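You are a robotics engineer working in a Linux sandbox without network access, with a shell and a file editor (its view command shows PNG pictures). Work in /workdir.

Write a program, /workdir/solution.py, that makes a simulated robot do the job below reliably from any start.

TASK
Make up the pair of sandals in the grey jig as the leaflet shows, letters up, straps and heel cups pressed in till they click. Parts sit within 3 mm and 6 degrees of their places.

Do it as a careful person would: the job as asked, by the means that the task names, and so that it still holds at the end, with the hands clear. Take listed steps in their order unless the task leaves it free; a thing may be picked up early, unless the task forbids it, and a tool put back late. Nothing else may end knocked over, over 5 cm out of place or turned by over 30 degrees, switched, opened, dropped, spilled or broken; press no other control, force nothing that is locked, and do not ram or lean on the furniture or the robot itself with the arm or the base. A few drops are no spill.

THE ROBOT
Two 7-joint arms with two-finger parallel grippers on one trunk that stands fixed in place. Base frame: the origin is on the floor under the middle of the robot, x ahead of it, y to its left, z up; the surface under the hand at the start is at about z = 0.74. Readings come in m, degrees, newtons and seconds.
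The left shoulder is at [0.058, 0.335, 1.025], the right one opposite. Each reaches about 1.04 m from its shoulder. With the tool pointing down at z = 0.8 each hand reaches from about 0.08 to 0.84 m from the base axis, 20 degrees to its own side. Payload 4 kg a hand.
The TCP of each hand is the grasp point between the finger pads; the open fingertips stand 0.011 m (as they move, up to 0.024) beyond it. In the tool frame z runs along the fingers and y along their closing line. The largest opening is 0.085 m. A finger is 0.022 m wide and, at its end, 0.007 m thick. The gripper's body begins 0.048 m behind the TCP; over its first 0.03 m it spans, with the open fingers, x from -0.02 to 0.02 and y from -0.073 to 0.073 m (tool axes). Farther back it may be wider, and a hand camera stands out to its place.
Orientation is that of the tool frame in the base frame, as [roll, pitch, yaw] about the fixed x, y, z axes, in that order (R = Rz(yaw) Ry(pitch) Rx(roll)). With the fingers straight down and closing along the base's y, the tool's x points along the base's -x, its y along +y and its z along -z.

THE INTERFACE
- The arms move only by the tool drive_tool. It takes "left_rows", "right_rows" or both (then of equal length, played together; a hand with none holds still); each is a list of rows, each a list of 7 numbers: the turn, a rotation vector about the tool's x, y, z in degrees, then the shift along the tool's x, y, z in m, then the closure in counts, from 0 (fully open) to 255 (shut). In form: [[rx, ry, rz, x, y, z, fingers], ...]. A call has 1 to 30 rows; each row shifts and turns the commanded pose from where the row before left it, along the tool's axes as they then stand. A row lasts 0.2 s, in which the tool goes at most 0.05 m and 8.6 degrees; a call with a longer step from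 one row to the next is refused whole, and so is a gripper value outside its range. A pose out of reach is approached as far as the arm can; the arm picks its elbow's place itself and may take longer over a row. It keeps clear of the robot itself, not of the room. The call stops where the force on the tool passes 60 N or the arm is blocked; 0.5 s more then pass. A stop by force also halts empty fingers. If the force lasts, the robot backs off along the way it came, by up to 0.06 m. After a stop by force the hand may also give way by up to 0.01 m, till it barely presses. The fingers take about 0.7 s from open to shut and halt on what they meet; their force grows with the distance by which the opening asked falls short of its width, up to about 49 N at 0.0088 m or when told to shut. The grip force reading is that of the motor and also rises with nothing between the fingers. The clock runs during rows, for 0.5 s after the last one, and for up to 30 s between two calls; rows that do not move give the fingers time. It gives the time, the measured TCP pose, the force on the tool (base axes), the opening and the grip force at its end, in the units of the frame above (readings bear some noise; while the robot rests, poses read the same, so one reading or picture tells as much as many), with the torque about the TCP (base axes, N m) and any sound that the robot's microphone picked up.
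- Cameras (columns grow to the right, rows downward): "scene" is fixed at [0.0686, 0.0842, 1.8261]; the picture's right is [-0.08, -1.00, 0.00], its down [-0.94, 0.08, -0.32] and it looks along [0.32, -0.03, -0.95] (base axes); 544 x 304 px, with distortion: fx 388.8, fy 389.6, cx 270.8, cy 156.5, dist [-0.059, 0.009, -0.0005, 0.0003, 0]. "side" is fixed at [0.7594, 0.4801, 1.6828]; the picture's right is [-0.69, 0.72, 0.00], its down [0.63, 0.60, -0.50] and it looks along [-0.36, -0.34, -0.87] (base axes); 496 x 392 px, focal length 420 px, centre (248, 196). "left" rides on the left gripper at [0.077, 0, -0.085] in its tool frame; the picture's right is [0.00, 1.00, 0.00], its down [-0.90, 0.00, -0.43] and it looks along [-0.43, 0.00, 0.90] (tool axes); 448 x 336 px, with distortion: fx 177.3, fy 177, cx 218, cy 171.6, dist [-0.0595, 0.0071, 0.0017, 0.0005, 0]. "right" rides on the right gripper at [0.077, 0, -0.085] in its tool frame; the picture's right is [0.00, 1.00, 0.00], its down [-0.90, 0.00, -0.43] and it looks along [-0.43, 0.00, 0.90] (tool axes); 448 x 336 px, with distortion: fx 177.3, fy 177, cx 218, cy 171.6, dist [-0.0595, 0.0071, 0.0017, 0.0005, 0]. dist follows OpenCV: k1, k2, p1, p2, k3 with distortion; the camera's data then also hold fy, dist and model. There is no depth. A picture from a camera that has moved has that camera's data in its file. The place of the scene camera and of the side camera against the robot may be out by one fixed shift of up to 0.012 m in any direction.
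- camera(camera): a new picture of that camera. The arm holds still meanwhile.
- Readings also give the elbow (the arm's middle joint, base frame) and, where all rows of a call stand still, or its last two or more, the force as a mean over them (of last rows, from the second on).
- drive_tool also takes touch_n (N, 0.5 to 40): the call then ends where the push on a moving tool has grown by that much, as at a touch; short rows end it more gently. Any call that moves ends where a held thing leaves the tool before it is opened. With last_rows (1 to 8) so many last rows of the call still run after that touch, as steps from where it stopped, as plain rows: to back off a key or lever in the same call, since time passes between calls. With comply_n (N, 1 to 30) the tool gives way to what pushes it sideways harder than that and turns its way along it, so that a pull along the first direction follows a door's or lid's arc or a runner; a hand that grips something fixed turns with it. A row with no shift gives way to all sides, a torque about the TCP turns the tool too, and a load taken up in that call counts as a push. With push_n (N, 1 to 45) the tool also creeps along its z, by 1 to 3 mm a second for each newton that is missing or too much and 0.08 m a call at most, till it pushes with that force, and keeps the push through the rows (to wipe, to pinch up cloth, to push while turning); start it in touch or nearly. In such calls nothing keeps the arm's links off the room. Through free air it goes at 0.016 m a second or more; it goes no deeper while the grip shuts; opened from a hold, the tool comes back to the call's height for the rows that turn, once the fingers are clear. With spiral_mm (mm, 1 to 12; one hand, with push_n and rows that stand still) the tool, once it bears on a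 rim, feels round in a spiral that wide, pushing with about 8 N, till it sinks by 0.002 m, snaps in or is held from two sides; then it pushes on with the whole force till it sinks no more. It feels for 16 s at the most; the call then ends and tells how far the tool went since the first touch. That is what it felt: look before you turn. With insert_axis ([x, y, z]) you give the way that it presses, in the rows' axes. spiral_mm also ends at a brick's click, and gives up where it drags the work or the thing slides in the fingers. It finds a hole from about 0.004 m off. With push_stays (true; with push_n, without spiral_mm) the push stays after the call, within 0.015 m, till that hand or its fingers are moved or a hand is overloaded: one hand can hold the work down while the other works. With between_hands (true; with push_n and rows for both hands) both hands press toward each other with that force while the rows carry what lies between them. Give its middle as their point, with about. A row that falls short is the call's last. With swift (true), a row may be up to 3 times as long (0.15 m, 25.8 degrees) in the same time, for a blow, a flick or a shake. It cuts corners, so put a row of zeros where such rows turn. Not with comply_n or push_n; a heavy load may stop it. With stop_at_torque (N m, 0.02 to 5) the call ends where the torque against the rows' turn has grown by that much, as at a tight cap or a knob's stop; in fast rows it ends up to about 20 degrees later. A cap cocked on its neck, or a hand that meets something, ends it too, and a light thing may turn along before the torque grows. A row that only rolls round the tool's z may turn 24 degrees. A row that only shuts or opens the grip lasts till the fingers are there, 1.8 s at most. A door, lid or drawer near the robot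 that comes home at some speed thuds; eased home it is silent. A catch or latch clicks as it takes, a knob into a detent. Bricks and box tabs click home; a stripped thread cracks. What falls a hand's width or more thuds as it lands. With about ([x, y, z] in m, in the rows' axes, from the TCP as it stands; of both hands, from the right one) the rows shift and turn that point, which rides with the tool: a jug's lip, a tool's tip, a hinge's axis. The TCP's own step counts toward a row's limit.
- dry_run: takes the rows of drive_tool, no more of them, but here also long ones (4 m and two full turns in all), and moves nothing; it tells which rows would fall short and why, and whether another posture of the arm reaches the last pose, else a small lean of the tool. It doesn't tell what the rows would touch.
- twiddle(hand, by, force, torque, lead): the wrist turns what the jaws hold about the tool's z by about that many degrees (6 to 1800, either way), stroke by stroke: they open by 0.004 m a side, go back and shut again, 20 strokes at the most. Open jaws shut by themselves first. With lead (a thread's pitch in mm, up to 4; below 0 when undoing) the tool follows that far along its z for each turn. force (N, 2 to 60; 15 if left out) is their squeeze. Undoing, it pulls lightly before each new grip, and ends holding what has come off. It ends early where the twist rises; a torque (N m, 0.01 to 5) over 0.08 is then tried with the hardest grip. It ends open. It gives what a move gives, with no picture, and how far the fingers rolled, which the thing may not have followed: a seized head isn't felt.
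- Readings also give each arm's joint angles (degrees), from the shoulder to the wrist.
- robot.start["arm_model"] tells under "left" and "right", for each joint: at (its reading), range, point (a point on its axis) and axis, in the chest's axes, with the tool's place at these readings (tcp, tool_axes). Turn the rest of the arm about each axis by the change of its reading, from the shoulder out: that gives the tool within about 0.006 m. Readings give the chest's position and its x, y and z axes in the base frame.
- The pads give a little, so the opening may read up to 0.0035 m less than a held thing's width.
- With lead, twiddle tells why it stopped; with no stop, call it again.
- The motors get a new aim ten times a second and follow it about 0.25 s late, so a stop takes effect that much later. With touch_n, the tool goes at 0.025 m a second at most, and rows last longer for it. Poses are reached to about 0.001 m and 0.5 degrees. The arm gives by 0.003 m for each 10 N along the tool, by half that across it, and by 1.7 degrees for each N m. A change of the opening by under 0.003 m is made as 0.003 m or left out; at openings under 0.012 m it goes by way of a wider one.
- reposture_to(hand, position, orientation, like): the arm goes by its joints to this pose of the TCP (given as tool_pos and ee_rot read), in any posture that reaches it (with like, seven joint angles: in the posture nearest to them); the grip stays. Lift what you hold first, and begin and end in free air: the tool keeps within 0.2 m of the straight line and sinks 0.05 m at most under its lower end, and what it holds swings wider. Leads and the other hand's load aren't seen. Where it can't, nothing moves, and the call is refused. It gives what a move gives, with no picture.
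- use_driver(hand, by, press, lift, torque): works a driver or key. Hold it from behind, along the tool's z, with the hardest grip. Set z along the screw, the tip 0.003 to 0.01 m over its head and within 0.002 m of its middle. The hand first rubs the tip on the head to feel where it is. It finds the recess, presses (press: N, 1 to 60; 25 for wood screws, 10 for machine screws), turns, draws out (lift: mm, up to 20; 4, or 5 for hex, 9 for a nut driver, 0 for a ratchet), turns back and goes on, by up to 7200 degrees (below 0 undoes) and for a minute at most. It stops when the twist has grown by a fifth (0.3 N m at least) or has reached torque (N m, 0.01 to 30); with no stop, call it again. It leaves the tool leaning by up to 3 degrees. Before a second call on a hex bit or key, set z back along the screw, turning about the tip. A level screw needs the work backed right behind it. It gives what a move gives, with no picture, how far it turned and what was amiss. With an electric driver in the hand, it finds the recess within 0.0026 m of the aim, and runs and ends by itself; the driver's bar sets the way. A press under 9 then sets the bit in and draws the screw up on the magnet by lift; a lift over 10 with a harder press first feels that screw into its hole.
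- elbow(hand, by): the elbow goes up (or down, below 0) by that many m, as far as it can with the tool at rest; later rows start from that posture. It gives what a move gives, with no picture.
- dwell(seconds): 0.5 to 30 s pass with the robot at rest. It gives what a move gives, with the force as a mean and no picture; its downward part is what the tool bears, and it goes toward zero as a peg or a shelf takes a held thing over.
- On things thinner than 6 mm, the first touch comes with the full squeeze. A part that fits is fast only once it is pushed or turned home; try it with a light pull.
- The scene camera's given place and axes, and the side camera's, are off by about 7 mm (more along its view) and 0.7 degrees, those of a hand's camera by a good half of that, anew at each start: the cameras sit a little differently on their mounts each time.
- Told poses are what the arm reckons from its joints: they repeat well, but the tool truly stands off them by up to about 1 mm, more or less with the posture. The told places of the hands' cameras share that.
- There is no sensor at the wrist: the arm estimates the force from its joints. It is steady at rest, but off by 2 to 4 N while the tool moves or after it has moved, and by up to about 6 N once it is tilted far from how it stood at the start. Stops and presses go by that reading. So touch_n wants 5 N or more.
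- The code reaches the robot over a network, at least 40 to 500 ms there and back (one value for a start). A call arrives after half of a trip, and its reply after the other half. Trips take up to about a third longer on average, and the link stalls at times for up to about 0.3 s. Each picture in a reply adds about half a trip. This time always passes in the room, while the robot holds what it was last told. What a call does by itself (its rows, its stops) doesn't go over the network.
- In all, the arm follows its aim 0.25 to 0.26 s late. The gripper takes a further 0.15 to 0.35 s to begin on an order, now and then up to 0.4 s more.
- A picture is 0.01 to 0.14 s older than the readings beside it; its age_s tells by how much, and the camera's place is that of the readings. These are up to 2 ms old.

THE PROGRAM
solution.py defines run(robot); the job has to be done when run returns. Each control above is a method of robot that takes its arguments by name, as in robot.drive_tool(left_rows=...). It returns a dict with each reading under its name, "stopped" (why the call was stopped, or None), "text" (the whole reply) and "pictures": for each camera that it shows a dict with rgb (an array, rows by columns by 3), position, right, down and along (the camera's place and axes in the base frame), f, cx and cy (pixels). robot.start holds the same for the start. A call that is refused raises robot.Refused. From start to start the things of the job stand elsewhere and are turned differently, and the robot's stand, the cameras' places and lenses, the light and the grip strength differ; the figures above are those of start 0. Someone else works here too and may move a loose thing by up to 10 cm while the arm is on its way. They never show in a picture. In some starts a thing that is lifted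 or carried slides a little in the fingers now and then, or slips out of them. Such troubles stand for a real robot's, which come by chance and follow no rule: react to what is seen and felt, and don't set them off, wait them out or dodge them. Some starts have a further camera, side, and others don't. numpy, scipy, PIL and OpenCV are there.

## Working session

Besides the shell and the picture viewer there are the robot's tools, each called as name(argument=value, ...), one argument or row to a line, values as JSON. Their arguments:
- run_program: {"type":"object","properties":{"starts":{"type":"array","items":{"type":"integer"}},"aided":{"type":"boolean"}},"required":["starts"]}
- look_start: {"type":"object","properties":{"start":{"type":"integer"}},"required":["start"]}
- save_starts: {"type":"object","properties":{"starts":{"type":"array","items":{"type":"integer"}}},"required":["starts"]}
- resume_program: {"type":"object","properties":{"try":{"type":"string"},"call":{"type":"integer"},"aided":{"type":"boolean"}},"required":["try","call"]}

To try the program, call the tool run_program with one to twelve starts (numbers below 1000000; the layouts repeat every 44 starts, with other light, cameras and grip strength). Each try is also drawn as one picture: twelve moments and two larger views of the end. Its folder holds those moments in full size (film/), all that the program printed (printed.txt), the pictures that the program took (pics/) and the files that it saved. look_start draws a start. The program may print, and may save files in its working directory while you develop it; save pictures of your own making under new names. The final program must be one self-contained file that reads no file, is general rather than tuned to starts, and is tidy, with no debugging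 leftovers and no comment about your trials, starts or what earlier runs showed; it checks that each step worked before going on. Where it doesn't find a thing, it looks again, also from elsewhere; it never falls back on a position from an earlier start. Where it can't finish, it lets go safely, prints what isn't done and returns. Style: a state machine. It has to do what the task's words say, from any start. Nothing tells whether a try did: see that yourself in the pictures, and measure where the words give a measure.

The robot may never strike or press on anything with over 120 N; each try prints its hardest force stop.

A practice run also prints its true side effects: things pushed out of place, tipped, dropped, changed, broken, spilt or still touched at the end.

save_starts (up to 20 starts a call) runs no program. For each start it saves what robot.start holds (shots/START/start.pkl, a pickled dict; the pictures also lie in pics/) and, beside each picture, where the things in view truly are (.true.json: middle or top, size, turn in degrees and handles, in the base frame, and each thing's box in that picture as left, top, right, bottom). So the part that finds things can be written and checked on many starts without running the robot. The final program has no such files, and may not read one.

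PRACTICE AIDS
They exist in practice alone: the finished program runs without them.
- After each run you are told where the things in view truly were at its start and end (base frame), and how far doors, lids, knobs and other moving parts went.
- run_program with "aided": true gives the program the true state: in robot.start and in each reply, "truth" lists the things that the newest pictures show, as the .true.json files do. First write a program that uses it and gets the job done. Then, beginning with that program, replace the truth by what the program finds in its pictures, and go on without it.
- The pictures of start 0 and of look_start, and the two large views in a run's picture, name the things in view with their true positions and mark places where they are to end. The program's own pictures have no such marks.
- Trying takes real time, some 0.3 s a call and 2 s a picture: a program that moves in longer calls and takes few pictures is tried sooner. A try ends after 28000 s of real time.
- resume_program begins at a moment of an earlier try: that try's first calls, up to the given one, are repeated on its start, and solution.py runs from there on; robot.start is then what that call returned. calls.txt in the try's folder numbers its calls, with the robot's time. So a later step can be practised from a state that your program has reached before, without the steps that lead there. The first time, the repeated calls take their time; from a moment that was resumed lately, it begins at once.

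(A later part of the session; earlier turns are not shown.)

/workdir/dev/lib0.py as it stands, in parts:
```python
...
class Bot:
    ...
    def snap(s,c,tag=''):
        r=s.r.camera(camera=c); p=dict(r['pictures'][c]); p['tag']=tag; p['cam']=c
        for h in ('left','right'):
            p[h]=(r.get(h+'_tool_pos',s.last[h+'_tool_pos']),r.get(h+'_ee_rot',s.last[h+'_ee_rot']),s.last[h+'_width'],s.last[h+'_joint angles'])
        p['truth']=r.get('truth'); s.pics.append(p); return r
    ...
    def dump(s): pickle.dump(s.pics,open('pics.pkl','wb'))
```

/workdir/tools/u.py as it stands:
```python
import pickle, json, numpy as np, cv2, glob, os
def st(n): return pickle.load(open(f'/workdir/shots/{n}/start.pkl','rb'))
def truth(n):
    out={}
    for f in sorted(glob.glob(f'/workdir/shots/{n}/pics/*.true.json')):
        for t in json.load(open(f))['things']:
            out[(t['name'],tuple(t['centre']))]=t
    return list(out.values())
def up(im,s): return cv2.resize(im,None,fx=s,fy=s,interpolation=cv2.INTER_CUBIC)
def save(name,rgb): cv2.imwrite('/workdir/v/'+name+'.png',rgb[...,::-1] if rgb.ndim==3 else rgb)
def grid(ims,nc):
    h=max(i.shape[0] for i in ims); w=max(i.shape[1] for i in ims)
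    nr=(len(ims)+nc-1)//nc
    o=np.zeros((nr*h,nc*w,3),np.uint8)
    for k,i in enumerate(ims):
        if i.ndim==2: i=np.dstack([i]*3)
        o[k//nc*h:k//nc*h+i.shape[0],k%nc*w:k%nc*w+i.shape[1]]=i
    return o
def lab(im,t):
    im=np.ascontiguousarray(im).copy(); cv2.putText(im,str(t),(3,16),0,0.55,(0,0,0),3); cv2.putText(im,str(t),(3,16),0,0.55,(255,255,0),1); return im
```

run_program(
  starts=[2],
  aided=true,
)

```text
start 2: the program ran to its end; ended at 115 s after 100 calls; force stops 0; side effects: none; picture: runs/006_start2/film.png
truly, at the start (base frame, m): left sandal outsole middle [0.585, 0.25, 0.77], turned 0.0 degrees; left sandal midsole middle [0.585, 0.352, 0.763], turned 0.0 degrees; left sandal footbed middle [0.585, 0.454, 0.764], turned 0.0 degrees; orange heel cushion middle [0.358, 0.171, 0.745], turned -61.0 degrees; right sandal outsole middle [0.585, -0.13, 0.77], turned 0.0 degrees; right sandal midsole middle [0.585, -0.232, 0.763], turned 0.0 degrees; right sandal footbed middle [0.585, -0.334, 0.764], turned 0.0 degrees; orange heel cushion middle [0.486, -0.147, 0.745], turned -76.0 degrees; red strap middle [0.674, 0.142, 0.75], turned 5.0 degrees; yellow strap middle [0.349, 0.342, 0.747], turned -175.0 degrees; blue strap middle [0.423, 0.338, 0.775], turned -90.0 degrees; green heel cup middle [0.423, 0.528, 0.764], turned -103.0 degrees; red strap middle [0.389, 0.096, 0.747], turned 125.0 degrees; yellow strap middle [0.427, 0.033, 0.759], turned -163.0 degrees; blue strap middle [0.423, -0.222, 0.775], turned -90.0 degrees; green heel cup middle [0.423, -0.285, 0.768], turned -90.0 degrees
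truly, at the end (base frame, m): left sandal outsole middle [0.585, 0.25, 0.77], turned 0.0 degrees; left sandal midsole middle [0.585, 0.352, 0.763], turned 0.0 degrees; left sandal footbed middle [0.585, 0.454, 0.764], turned 0.0 degrees; orange heel cushion middle [0.358, 0.171, 0.745], turned -61.0 degrees; right sandal outsole middle [0.585, -0.13, 0.77], turned 0.0 degrees; right sandal midsole middle [0.585, -0.232, 0.763], turned 0.0 degrees; right sandal footbed middle [0.585, -0.334, 0.764], turned 0.0 degrees; orange heel cushion middle [0.486, -0.147, 0.745], turned -76.0 degrees; red strap middle [0.674, 0.142, 0.75], turned 5.0 degrees; yellow strap middle [0.349, 0.342, 0.747], turned -175.0 degrees; blue strap middle [0.423, 0.338, 0.775], turned -90.0 degrees; green heel cup middle [0.423, 0.528, 0.764], turned -103.0 degrees; red strap middle [0.389, 0.096, 0.747], turned 125.0 degrees; yellow strap middle [0.427, 0.033, 0.759], turned -163.0 degrees; blue strap middle [0.423, -0.222, 0.775], turned -90.0 degrees; green heel cup middle [0.423, -0.285, 0.768], turned -90.0 degrees
 []
jig [0.583 0.06  0.874] [0.5 0.5 0.7] [ 0.1 -0.1  0.1] [7.8, 62.1, -50.5, 52.5, 36.3, 88.1, 134.5] None
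jig [0.584 0.059 0.874] [0.3 0.9 0.8] [-0.1  0.1  0. ] [3.4, 57.0, -45.8, 62.1, 27.6, 75.2, 93.5] None
jig [0.585 0.058 0.874] [ 0.1 -0.3  0.7] [-0.4 -0.1 -0.3] [4.2, 48.9, -35.7, 74.0, 19.5, 58.9, 52.5] None
jig [0.562 0.083 0.87 ] [-0.3 -0.5  0.3] [-0.1 -0.  -0. ] [4.3, 34.5, -23.5, 105.0, 9.0, 19.2, 15.8] None
jig [0.552 0.06  0.87 ] [ 0.1 -0.5  0.6] [-0.  -0.   0.1] [52.7, 34.5, 23.5, 103.3, 3.5, 23.4, -38.6] None
jig [0.585 0.058 0.874] [-0.3 -0.3  0.5] [ 0.1 -0.1  0.1] [7.9, 47.1, -28.1, 74.1, 13.0, 58.0, 56.4] None
jig [0.583 0.061 0.874] [ 0.4 -0.6  0.4] [-0.2 -0.2  0.1] [11.5, 61.8, -47.2, 50.9, 38.0, 90.2, 163.4] None
sole [0.618 0.25  0.79 ] [ 0.1 -0.6  0.2] [ 0.1  0.1 -0.1] [-3.3, 75.4, -41.7, 36.0, 32.6, 101.4, 159.9] None
sole [0.618 0.352 0.79 ] [ 0.4 -1.   0.5] [-0.  -0.  -0.2] [-12.3, 74.6, -41.5, 38.2, 35.7, 101.2, 167.6] None
sole [0.618 0.454 0.79 ] [ 0.5 -0.7  0.1] [ 0.  -0.  -0.2] [-21.8, 80.5, -61.4, 32.5, 57.8, 108.8, 173.3] None
sole [0.585 0.283 0.79 ] [ 0.4 -1.1  0.5] [ 0.   0.1 -0.2] [-39.6, 66.9, -61.4, 86.3, 36.3, 53.5, 69.1] None
sole [0.585 0.385 0.79 ] [ 0.8 -0.9 -0.1] [ 0.   0.1 -0.2] [-48.5, 69.6, -63.0, 80.2, 36.5, 61.9, 79.8] None
sole [0.585 0.487 0.79 ] [ 0.9 -0.7  0.2] [ 0.   0.1 -0.2] [-54.2, 72.9, -64.0, 69.2, 37.0, 72.1, 91.1] None
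sole [0.585 0.245 0.817] [ 0.7 -0.7  0.1] [-0.1 -0.2 -0.1] [-2.2, 56.2, -42.9, 79.7, 54.1, 75.0, 36.4] None
holder [0.456 0.28  0.845] [ 0.4 -0.2 -0.7] [-0.2 -0.2 -0. ] [-28.1, 67.7, -73.6, 85.0, 46.2, 93.1, 130.9] None
holder [0.456 0.42  0.845] [ 0.9 -1.3 -0.5] [-0.2 -0.2 -0. ] [-42.5, 67.8, -73.1, 83.7, 50.9, 97.8, 145.7] None
red [0.416 0.115 0.777] [ 0.2 -0.2 -0.1] [-0.2 -0.2  0. ] [-18.1, 67.6, -64.5, 97.2, 39.9, 60.2, 89.8] None
yellow [0.349 0.375 0.807] [ 0.9 -0.2 -0.2] [-0.  -0.2 -0.3] [-72.9, 53.1, -63.4, 124.8, 34.9, 40.1, 79.1] None
cup [0.435 0.528 0.801] [ 1.2 -1.   0.2] [-0.  -0.2 -0.3] [-78.3, 61.2, -75.3, 121.0, 81.0, 52.2, 140.3] None
cup [0.409 0.514 0.839] [ 0.7 -1.1  0.5] [-0.1 -0.1 -0.3] [-70.0, 44.9, -69.7, 125.7, 75.3, 51.1, 88.1] None
cup [0.423 0.508 0.839] [ 0.9 -1.   0.2] [-0.2 -0.1 -0. ] [-54.1, 42.8, -58.0, 115.8, 63.1, 58.4, 49.8] None
cup [0.437 0.514 0.839] [ 0.5 -1.   0.3] [ 0.1  0.  -0.2] [-46.8, 45.2, -48.7, 101.9, 48.7, 66.2, 21.4] None
cup [0.411 0.528 0.801] [ 0.7 -1.   0.1] [-0.  -0.  -0.4] [-48.9, 47.9, -39.0, 99.3, 37.0, 61.8, -7.0] None
```

```bash
cd /workdir/tools; python3 -c "
from u import *
P=pickle.load(open('../runs/006_start2/pics.pkl','rb'))
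save('a',grid([lab(p['rgb'][::-1,::-1],i) for i,p in enumerate(P)][3:],4))
"
```

```text
(no output)
```

View /workdir/v/a.png

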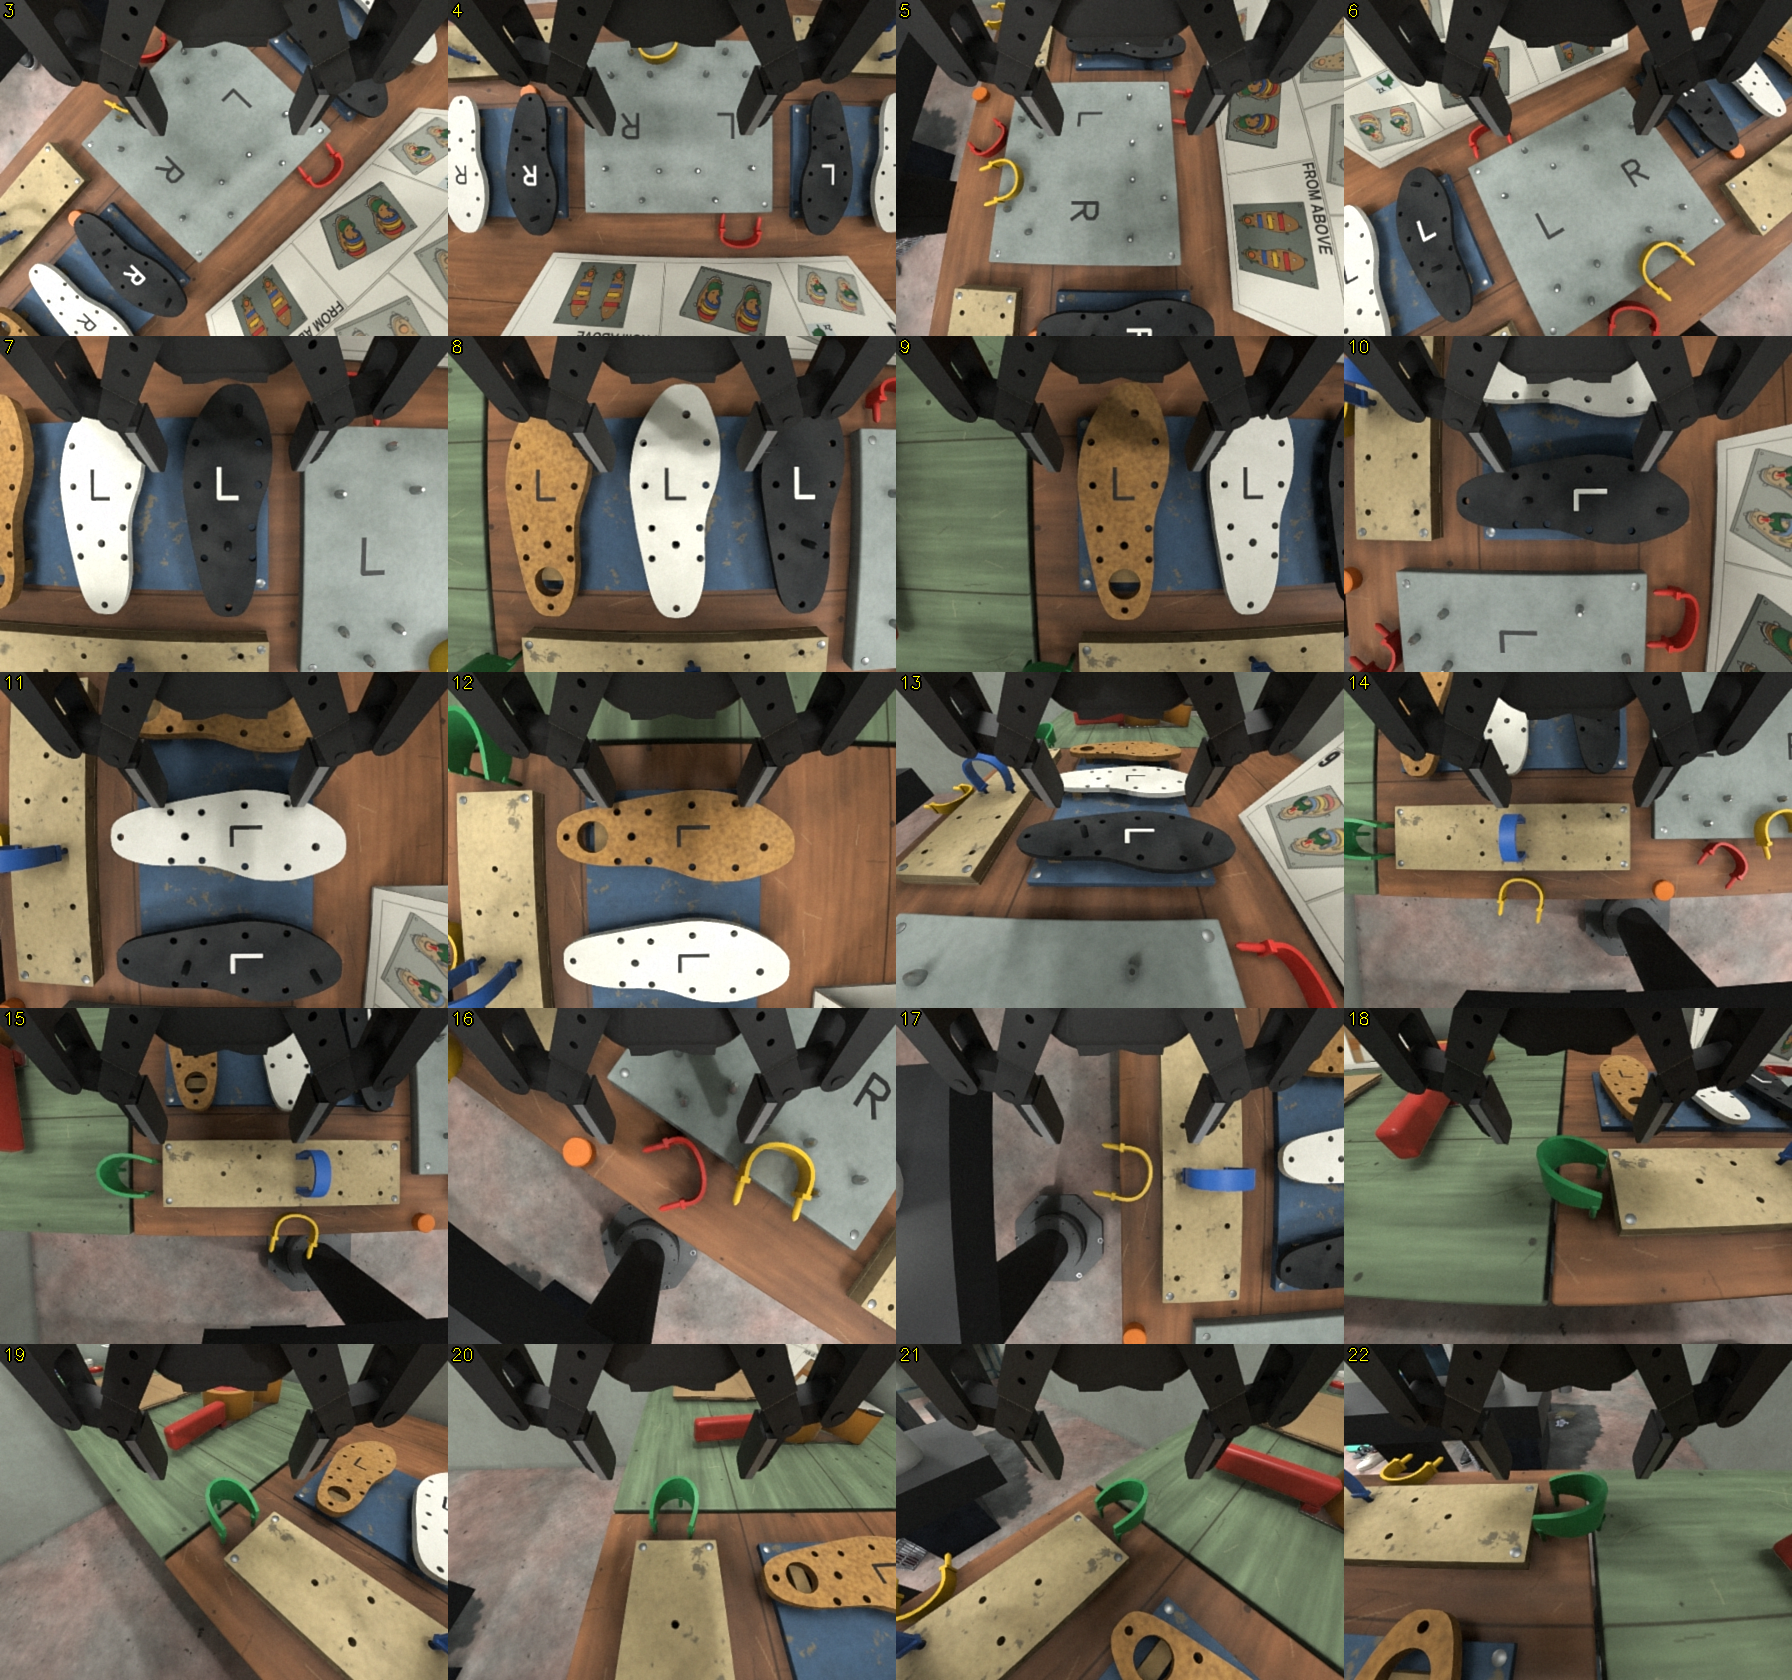

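```bash
cd /workdir/tools; python3 -c "
from u import *
P=pickle.load(open('../runs/006_start2/pics.pkl','rb'))
def c(i,x,y,r=55): return up(np.ascontiguousarray(P[i]['rgb'][::-1,::-1][max(0,y-r):y+r,max(0,x-r):x+r]),440/2/r)
save('a',grid([c(16,228,165,45),c(16,325,170,50),c(17,228,165,40),c(13,392,280),c(18,228,168,48),c(20,228,165,40),c(22,228,165,48),c(12,55,281)],4))
"
```

```text
(no output)
```

View /workdir/v/a.png

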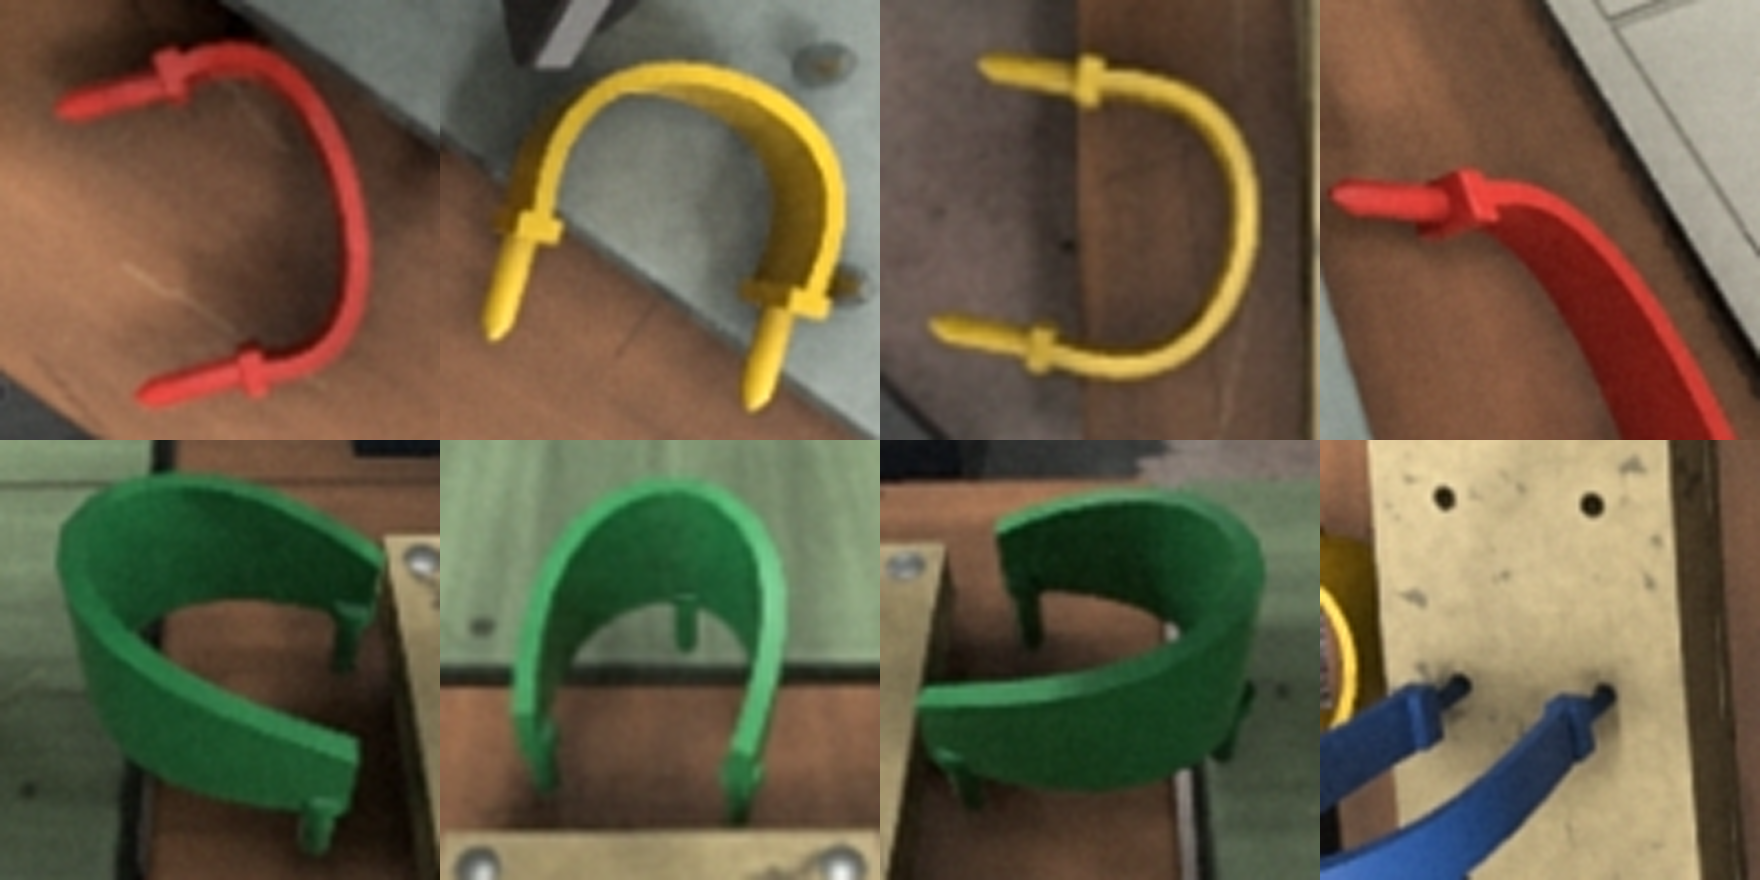

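```bash
cd /workdir/tools; cat > geo.py <<'E'
from u import *
from scipy.spatial.transform import Rotation as Rot
from scipy.optimize import least_squares
np.set_printoptions(suppress=True,linewidth=200,precision=4)
def camRT(p,d=None):
    R=np.array([p['right'],p['down'],p['along']],float).T
    U,_,V=np.linalg.svd(R); R=U@V; t=np.array(p['position'],float)
    d=p.get('d') if d is None else d
    if d is not None: t=t+R@d[3:]; R=R@Rot.from_rotvec(d[:3]).as_matrix()
    return R,t
def proj(p,X,d=None):
    R,t=camRT(p,d); c=(np.asarray(X)-t)@R; x=c[...,0]/c[...,2]; y=c[...,1]/c[...,2]
    k1,k2,p1,p2,k3=p.get('dist',[0]*5); r=x*x+y*y; g=1+k1*r+k2*r*r
    return np.stack([p['f']*(x*g+2*p1*x*y+p2*(r+2*x*x))+p['cx'],p.get('fy',p['f'])*(y*g+p1*(r+2*y*y)+2*p2*x*y)+p['cy']],-1)+p.get('off',0)
def ray(p,uv,d=None):
    R,t=camRT(p,d); K=np.array([[p['f'],0,p['cx']],[0,p.get('fy',p['f']),p['cy']],[0,0,1]])
    n=cv2.undistortPointsIter((np.array(uv,float)-p.get('off',0)).reshape(-1,1,2),K,np.array(p.get('dist',[0.]*5),float),None,None,(3,30,1e-9)).reshape(-1,2)
    return t,np.c_[n,np.ones(len(n))]@R.T
def onz(p,uv,z,d=None):
    t,r=ray(p,uv,d); return t+r*((z-t[2])/r[:,2])[:,None]
def ortho(p,c,hx,hy,z,res=0.00025):
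    xs=np.arange(hx,-hx-1e-9,-res)+c[0]; ys=np.arange(hy,-hy-1e-9,-res)+c[1]
    X=np.stack([*np.meshgrid(xs,ys,indexing='ij'),np.full((len(xs),len(ys)),z)],-1)
    uv=proj(p,X).astype(np.float32); return cv2.remap(p['rgb'],uv[...,0],uv[...,1],cv2.INTER_CUBIC)
def calib(P,z0=0.755,show=True):
    """SIFT bundle adjustment: shared mount error + small error per view"""
    sift=cv2.SIFT_create(contrastThreshold=0.02,enable_precise_upscale=True); F=[]
    for p in P:
        g=cv2.cvtColor(p['rgb'],cv2.COLOR_RGB2GRAY); m=np.ones_like(g); m[200:]=0; m[200:290,160:285]=1
        k,de=sift.detectAndCompute(g,m); uv=np.array([a.pt for a in k]); F.append((uv,de,onz(p,uv,z0)))
    M=[]
    for i in range(len(P)):
        for j in range(i):
            if np.linalg.norm(P[i]['position']-P[j]['position'])<0.02: continue
            ms=cv2.BFMatcher().knnMatch(F[i][1],F[j][1],k=2)
            ms=[(a.queryIdx,a.trainIdx) for a,b in ms if a.distance<0.8*b.distance and np.linalg.norm(F[i][2][a.queryIdx]-F[j][2][a.trainIdx])<0.025]
            if len(ms)>4:
                ms=np.array(ms); I={'position':np.zeros(3),'right':[1,0,0],'down':[0,1,0],'along':[0,0,1],'d':None}
                M.append((i,j,ray({**P[i],**I},F[i][0][ms[:,0]])[1],ray({**P[j],**I},F[j][0][ms[:,1]])[1]))
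    def res(x):
        o=np.r_[x[6:8],0]/177; C=[camRT(p,x[:6]+x[8+6*k:14+6*k]) for k,p in enumerate(P)]; r=[]
        for i,j,a,b in M:
            a=(a-o)@C[i][0].T; b=(b-o)@C[j][0].T; t=C[j][1]-C[i][1]
            na=np.cross(t,b); nb=np.cross(a,t)
            r.append(177*np.sum(a*na,1)/np.sqrt(np.sum((na@C[i][0])[:,:2]**2,1)+np.sum((nb@C[j][0])[:,:2]**2,1))/0.2)
        r=np.concatenate(r); res.r=r
        return np.r_[np.sign(r)*np.sqrt(np.log1p(r*r)),(x[8:].reshape(-1,6)/[.001,.001,.001,.0004,.0004,.0004]).ravel()]
    s=least_squares(res,np.zeros(8+6*len(P)),x_scale=np.r_[[1e-3]*6,1,1,[1e-3]*6*len(P)],max_nfev=60); x=s.x
    if show:
        print('n',len(res.r),'med px',np.median(abs(res.r))*0.2,'rot',np.degrees(x[:3]),'t',x[3:6]*1000,'off',x[6:8])
        print('per view sd',np.degrees(x[8:].reshape(-1,6)[:,:3].std(0)),x[8:].reshape(-1,6)[:,3:].std(0)*1000)
    for k,p in enumerate(P): p['d']=x[:6]+x[8+6*k:14+6*k]; p['off']=x[6:8]
E
time python3 -c "
from geo import *
P=pickle.load(open('../runs/006_start2/pics.pkl','rb'))
for p in P[:3]:
    R=Rot.from_euler('xyz',p['left'][1],degrees=True).as_matrix(); Rc,t=camRT(p); print(R.T@(t-p['left'][0]),(R.T@Rc).T.ravel())
calib(P); pickle.dump(P,open('../dev/c6.pkl','wb'))
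J=np.array([0.585,0.06])
save('a',np.hstack([ortho(P[i],J+[0,y],0.1,0.05,z) for i,y,z in((9,.394,.768),(8,.292,.766),(11,.292,.766),(7,.19,.767))]))
"
```

```text
Traceback (most recent call last):
  File "<string>", line 5, in <module>
    R=Rot.from_euler('xyz',p['left'][1],degrees=True).as_matrix(); Rc,t=camRT(p); print(R.T@(t-p['left'][0]),(R.T@Rc).T.ravel())
                                                                        ~~~~~^^^
  File "/workdir/tools/geo.py", line 6, in camRT
    R=np.array([p['right'],p['down'],p['along']],float).T
      ~~~~~~~~^^^^^^^^^^^^^^^^^^^^^^^^^^^^^^^^^^^^^^^^^
ValueError: setting an array element with a sequence. The requested array has an inhomogeneous shape after 1 dimensions. The detected shape was (3,) + inhomogeneous part.

real	0m0.954s
user	0m0.654s
sys	0m0.173s
```

View /workdir/v/a.png

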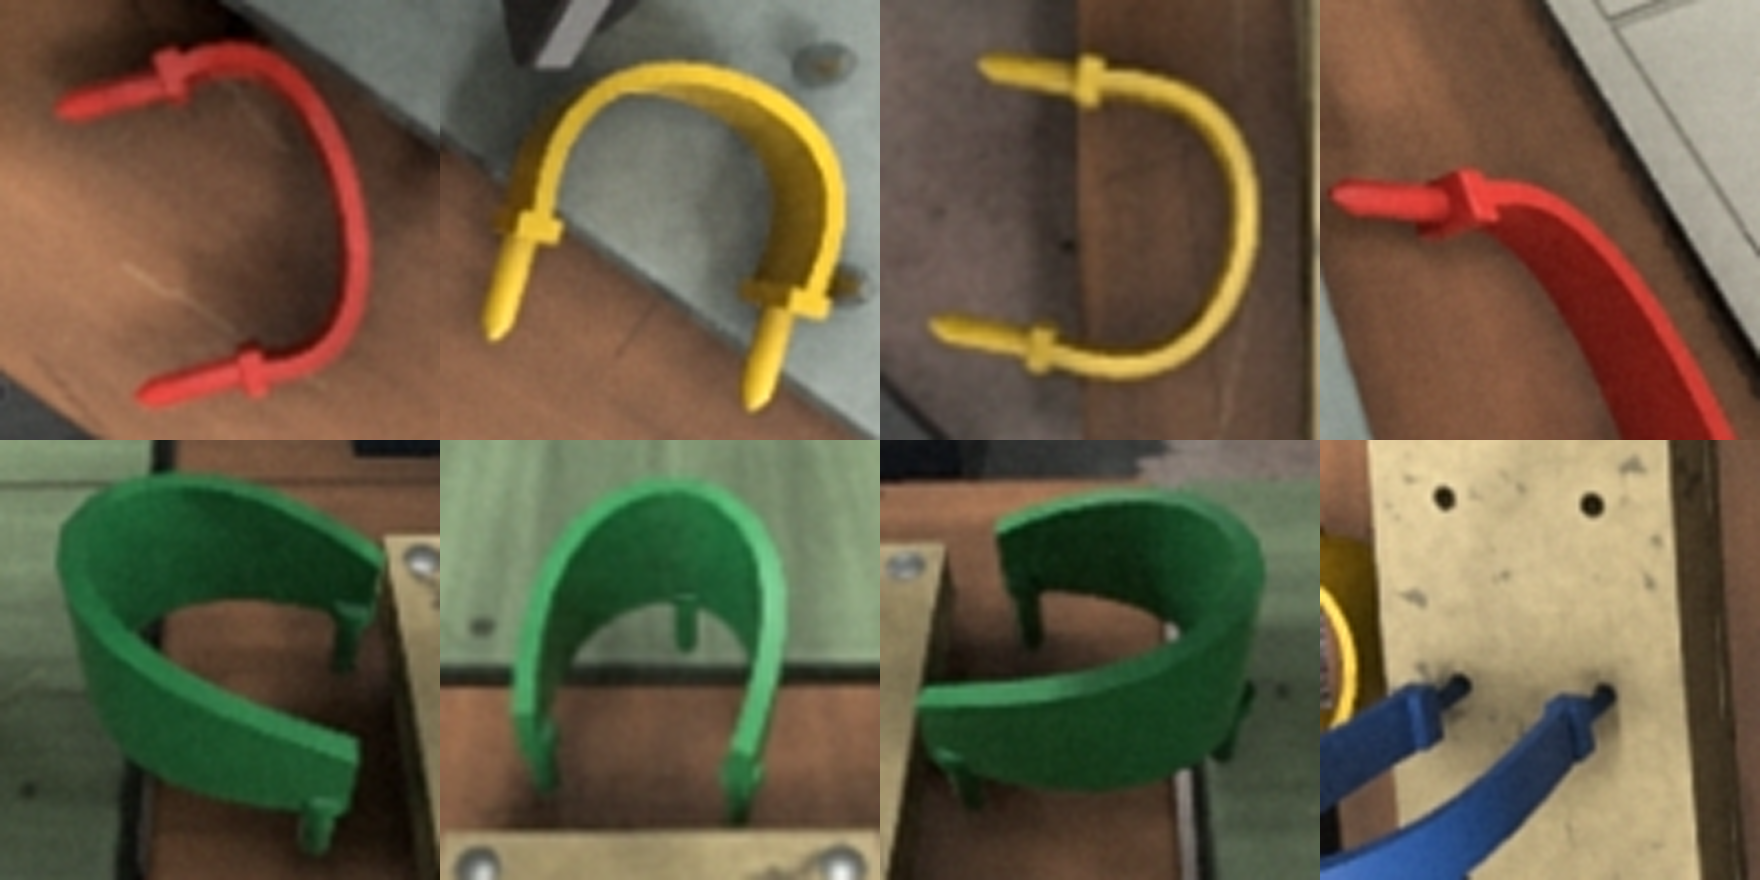

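```bash
cd /workdir/tools; sed -i "s/p\[h\]=(r.get/p['pose_'+h]=(r.get/" ../dev/lib0.py
time python3 -c "
from geo import *
P=pickle.load(open('../runs/006_start2/pics.pkl','rb'))
for p in P:
    p['pose_left']=p.pop('left'); p['pose_right']=p['right']; p['right']=np.cross(p['down'],p['along'])
for p in P[:3]:
    R=Rot.from_euler('xyz',p['pose_left'][1],degrees=True).as_matrix(); Rc,t=camRT(p); print(R.T@(t-p['pose_left'][0]),(R.T@Rc).T.ravel())
calib(P); pickle.dump(P,open('../dev/c6.pkl','wb'))
J=np.array([0.585,0.06])
save('a',np.hstack([ortho(P[i],J+[0,y],0.1,0.05,z) for i,y,z in((9,.394,.768),(8,.292,.766),(11,.292,.766),(7,.19,.767))]))
"
```

```text
[ 0.0774  0.0007 -0.0841] [-0.0013  1.     -0.0001 -0.903  -0.0012 -0.4296 -0.4296 -0.0005  0.903 ]
[ 0.0767  0.001  -0.0841] [-0.0013  1.     -0.001  -0.9031 -0.0016 -0.4294 -0.4294  0.0003  0.9031]
[ 0.076   0.0004 -0.0844] [ 0.      1.     -0.0004 -0.9028 -0.0002 -0.4301 -0.4301  0.0004  0.9028]
n 3051 med px 0.18642756876175642 rot [0.583  0.5253 0.2368] t [-2.0635  2.3456 -2.2718] off [-0.3253 -0.5492]
per view sd [0.0192 0.0222 0.0197] [0.1051 0.1137 0.1463]
real	0m27.562s
user	0m31.967s
sys	0m0.480s
```

View /workdir/v/a.png

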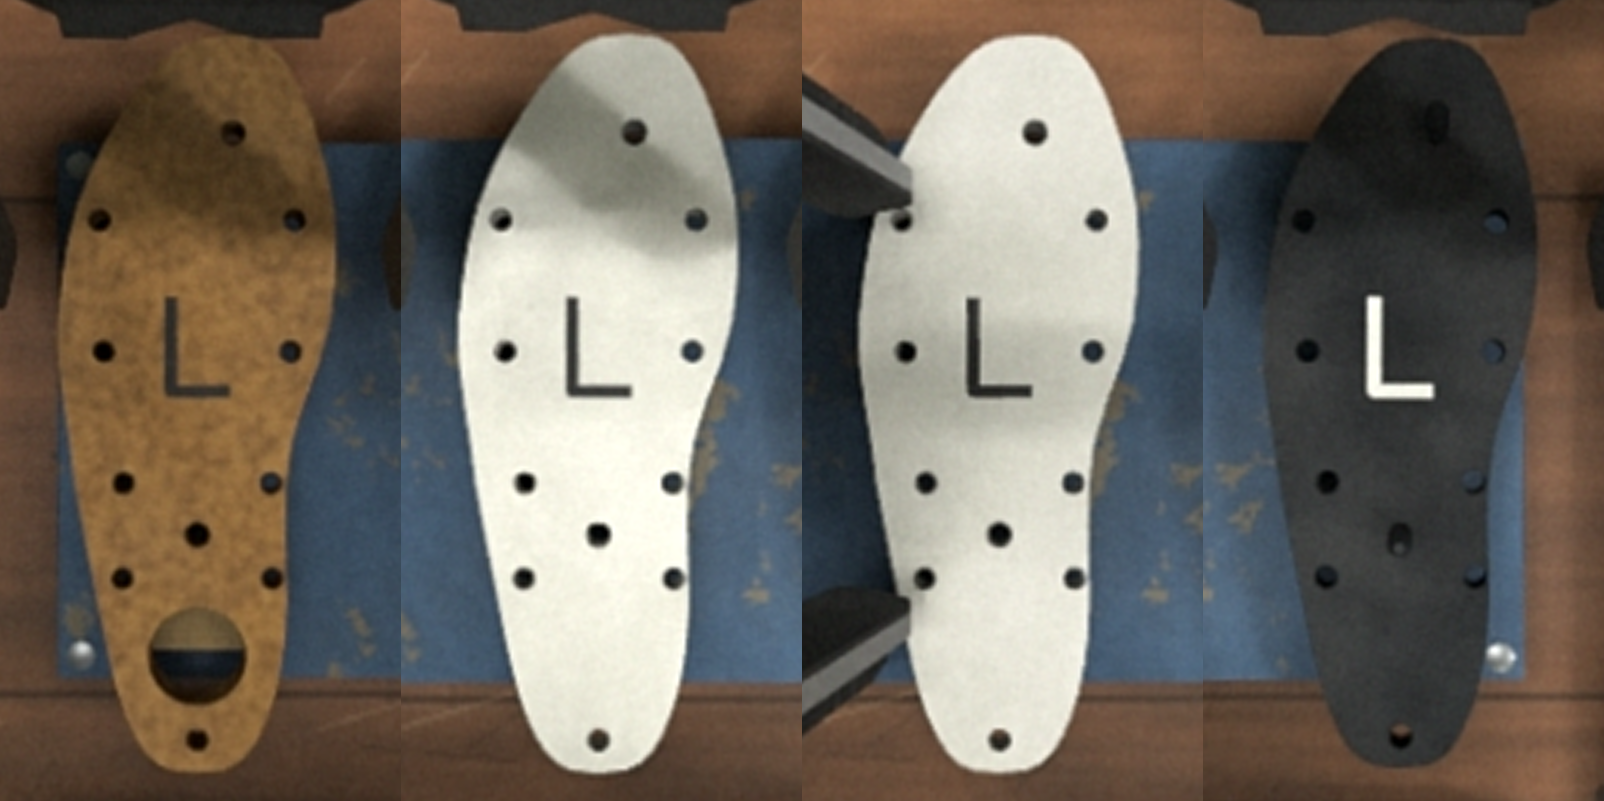

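```bash
cd /workdir/tools; cat > m1.py <<'E'
from geo import *
from scipy.ndimage import map_coordinates
P=pickle.load(open('../dev/c6.pkl','rb')); J=np.array([0.585,0.06,0.74])
D=[]
for p in P:
    R=Rot.from_euler('xyz',p['pose_left'][1],degrees=True).as_matrix(); Rc,t=camRT(p,np.zeros(6))
    a=np.radians(25.5); M=np.array([[0,1,0],[-np.cos(a),0,-np.sin(a)],[-np.sin(a),0,np.cos(a)]]).T
    Rt=Rc@M.T; D.append(np.r_[(t-Rt@[.077,0,-.085]-p['pose_left'][0])*1000,np.degrees(Rot.from_matrix(R.T@Rt).as_rotvec())])
print(np.round(np.array(D).T,1))
def hole(p,X,r):
    X=np.array(X,float); g=p['rgb'].astype(float)[...,0]; a=np.linspace(0,2*np.pi,24,endpoint=False); n=np.c_[np.cos(a),np.sin(a),0*a]
    for it in range(4):
        s=r+np.linspace(-.002,.002,41); uv=proj(p,X+n[:,None]*s[None,:,None])
        v=map_coordinates(g,[uv[...,1],uv[...,0]],order=3); d=np.gradient(v,axis=1); w=np.clip(d-0.5*d.max(1,keepdims=True),0,None)+1e-9
        e=(w*s).sum(1)/w.sum(1); q,*_=np.linalg.lstsq(np.c_[n[:,:2],np.ones(24)],e,rcond=None); X[:2]+=q[:2]
    return proj(p,X),q[2],np.std(e-np.c_[n[:,:2],np.ones(24)]@q),np.median(d.max(1))
def tri(X,r,views):
    ob=[]
    for i in views:
        uv=proj(P[i],X)
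        if not(8<uv[0]<440 and 8<uv[1]<(285 if 165<uv[0]<280 else 195)): continue
        uv,rr,sd,c=hole(P[i],X,r)
        if sd<0.00025 and c>2: ob.append((i,uv,rr))
    if len(ob)<2: return None
    s=least_squares(lambda x:np.concatenate([proj(P[i],x)-uv for i,uv,_ in ob]),X,loss='soft_l1',f_scale=0.2,x_scale=1e-3)
    return s.x,len(ob),np.round(np.std(s.fun),2),np.round(2000*np.median([o[2] for o in ob]),1)
if __name__=='__main__':
  H=[(634,132),(500,220),(697,220),(505,351),(692,351),(525,483),(672,483),(599,534),(523,578),(673,578),(599,740)]
  for y,z in((.292,.026),(.394,.028)):
    for u,v in H:
        r=tri(J+[.1-v*.00025,y+.05-(u-401)*.00025,z],.0028,range(23))
        if r: print(np.round((r[0]-J-[0,y,0])*1000,2),*r[1:],end=' | ')
    print()
  save('a',np.hstack([ortho(P[0],J[:2],0.15,0.15,.752,.0004),ortho(P[5],J[:2],0.15,0.15,.752,.0004)]))
  save('b',np.vstack([ortho(P[14],J[:2]+[-.162,.3],0.08,0.2,.755,.00025)]))
E
python3 m1.py
```

```text
[[-0.6 -0.7 -0.5 -0.5 -0.4 -0.3 -0.3 -0.5 -0.4 -0.4 -0.3 -0.5 -0.  -0.5 -0.7 -0.4 -0.7 -0.3 -0.2 -0.4 -0.3 -0.5 -0.7]
 [ 0.6  0.7  0.8  0.6  0.4  0.5  0.7  0.6  0.8  0.6  0.8  0.5  0.4  1.2  0.5  0.5  0.6  0.3  0.6  0.8  0.7  0.9  0.8]
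 [-0.9 -1.  -0.8 -0.7 -0.9 -0.7 -0.9 -0.8 -0.6 -0.9 -0.7 -1.  -1.  -0.8 -0.9 -0.9 -0.7 -0.7 -1.  -1.1 -1.  -1.  -0.7]
 [-0.  -0.1 -0.  -0.1 -0.1  0.   0.1 -0.   0.1  0.  -0.1 -0.1 -0.  -0.1  0.   0.  -0.1 -0.1  0.  -0.  -0.  -0.  -0.1]
 [ 0.1  0.1  0.   0.  -0.1  0.1  0.1  0.   0.1  0.1  0.   0.1  0.1  0.1  0.1  0.1  0.1  0.   0.1  0.1  0.1  0.  -0. ]
 [ 0.1  0.1 -0.  -0.  -0.  -0.   0.1  0.   0.1  0.1 -0.  -0.  -0.   0.   0.   0.   0.1 -0.  -0.   0.   0.1  0.1  0. ]]
[67.36 -8.25 25.13] 3 0.07 6.2 | [45.35 25.24 25.2 ] 3 0.1 5.3 | [ 45.25 -23.72  25.39] 6 0.1 5.2 | [12.23 24.23 25.54] 6 0.14 5.1 | [ 12.3  -22.67  25.42] 10 0.1 5.3 | [-20.72  19.24  25.52] 7 0.1 5.3 | [-20.72 -17.71  25.49] 10 0.08 5.3 | [-33.74   0.78  25.49] 7 0.09 6.1 | [-44.71  19.54  25.56] 8 0.1 5.3 | [-44.71 -17.95  25.53] 11 0.1 5.3 | [-85.24   0.76  25.52] 6 0.08 5.4 | 
[66.02 -8.08 29.54] 2 0.0 6.2 | [ 43.57 -22.75  32.51] 2 0.02 5.5 | [12.21 24.36 27.33] 4 0.11 5.3 | [ 12.24 -22.72  27.41] 6 0.1 5.4 | [-20.8   19.38  27.3 ] 5 0.13 5.2 | [-20.8  -17.65  27.37] 5 0.1 5.4 | [-33.81   0.81  27.38] 4 0.11 6.1 | [-44.77  19.64  27.34] 7 0.08 5.2 | [-44.75 -17.95  27.45] 8 0.1 5.3 | [-85.28   0.71  27.52] 8 0.07 5.3 | 
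```

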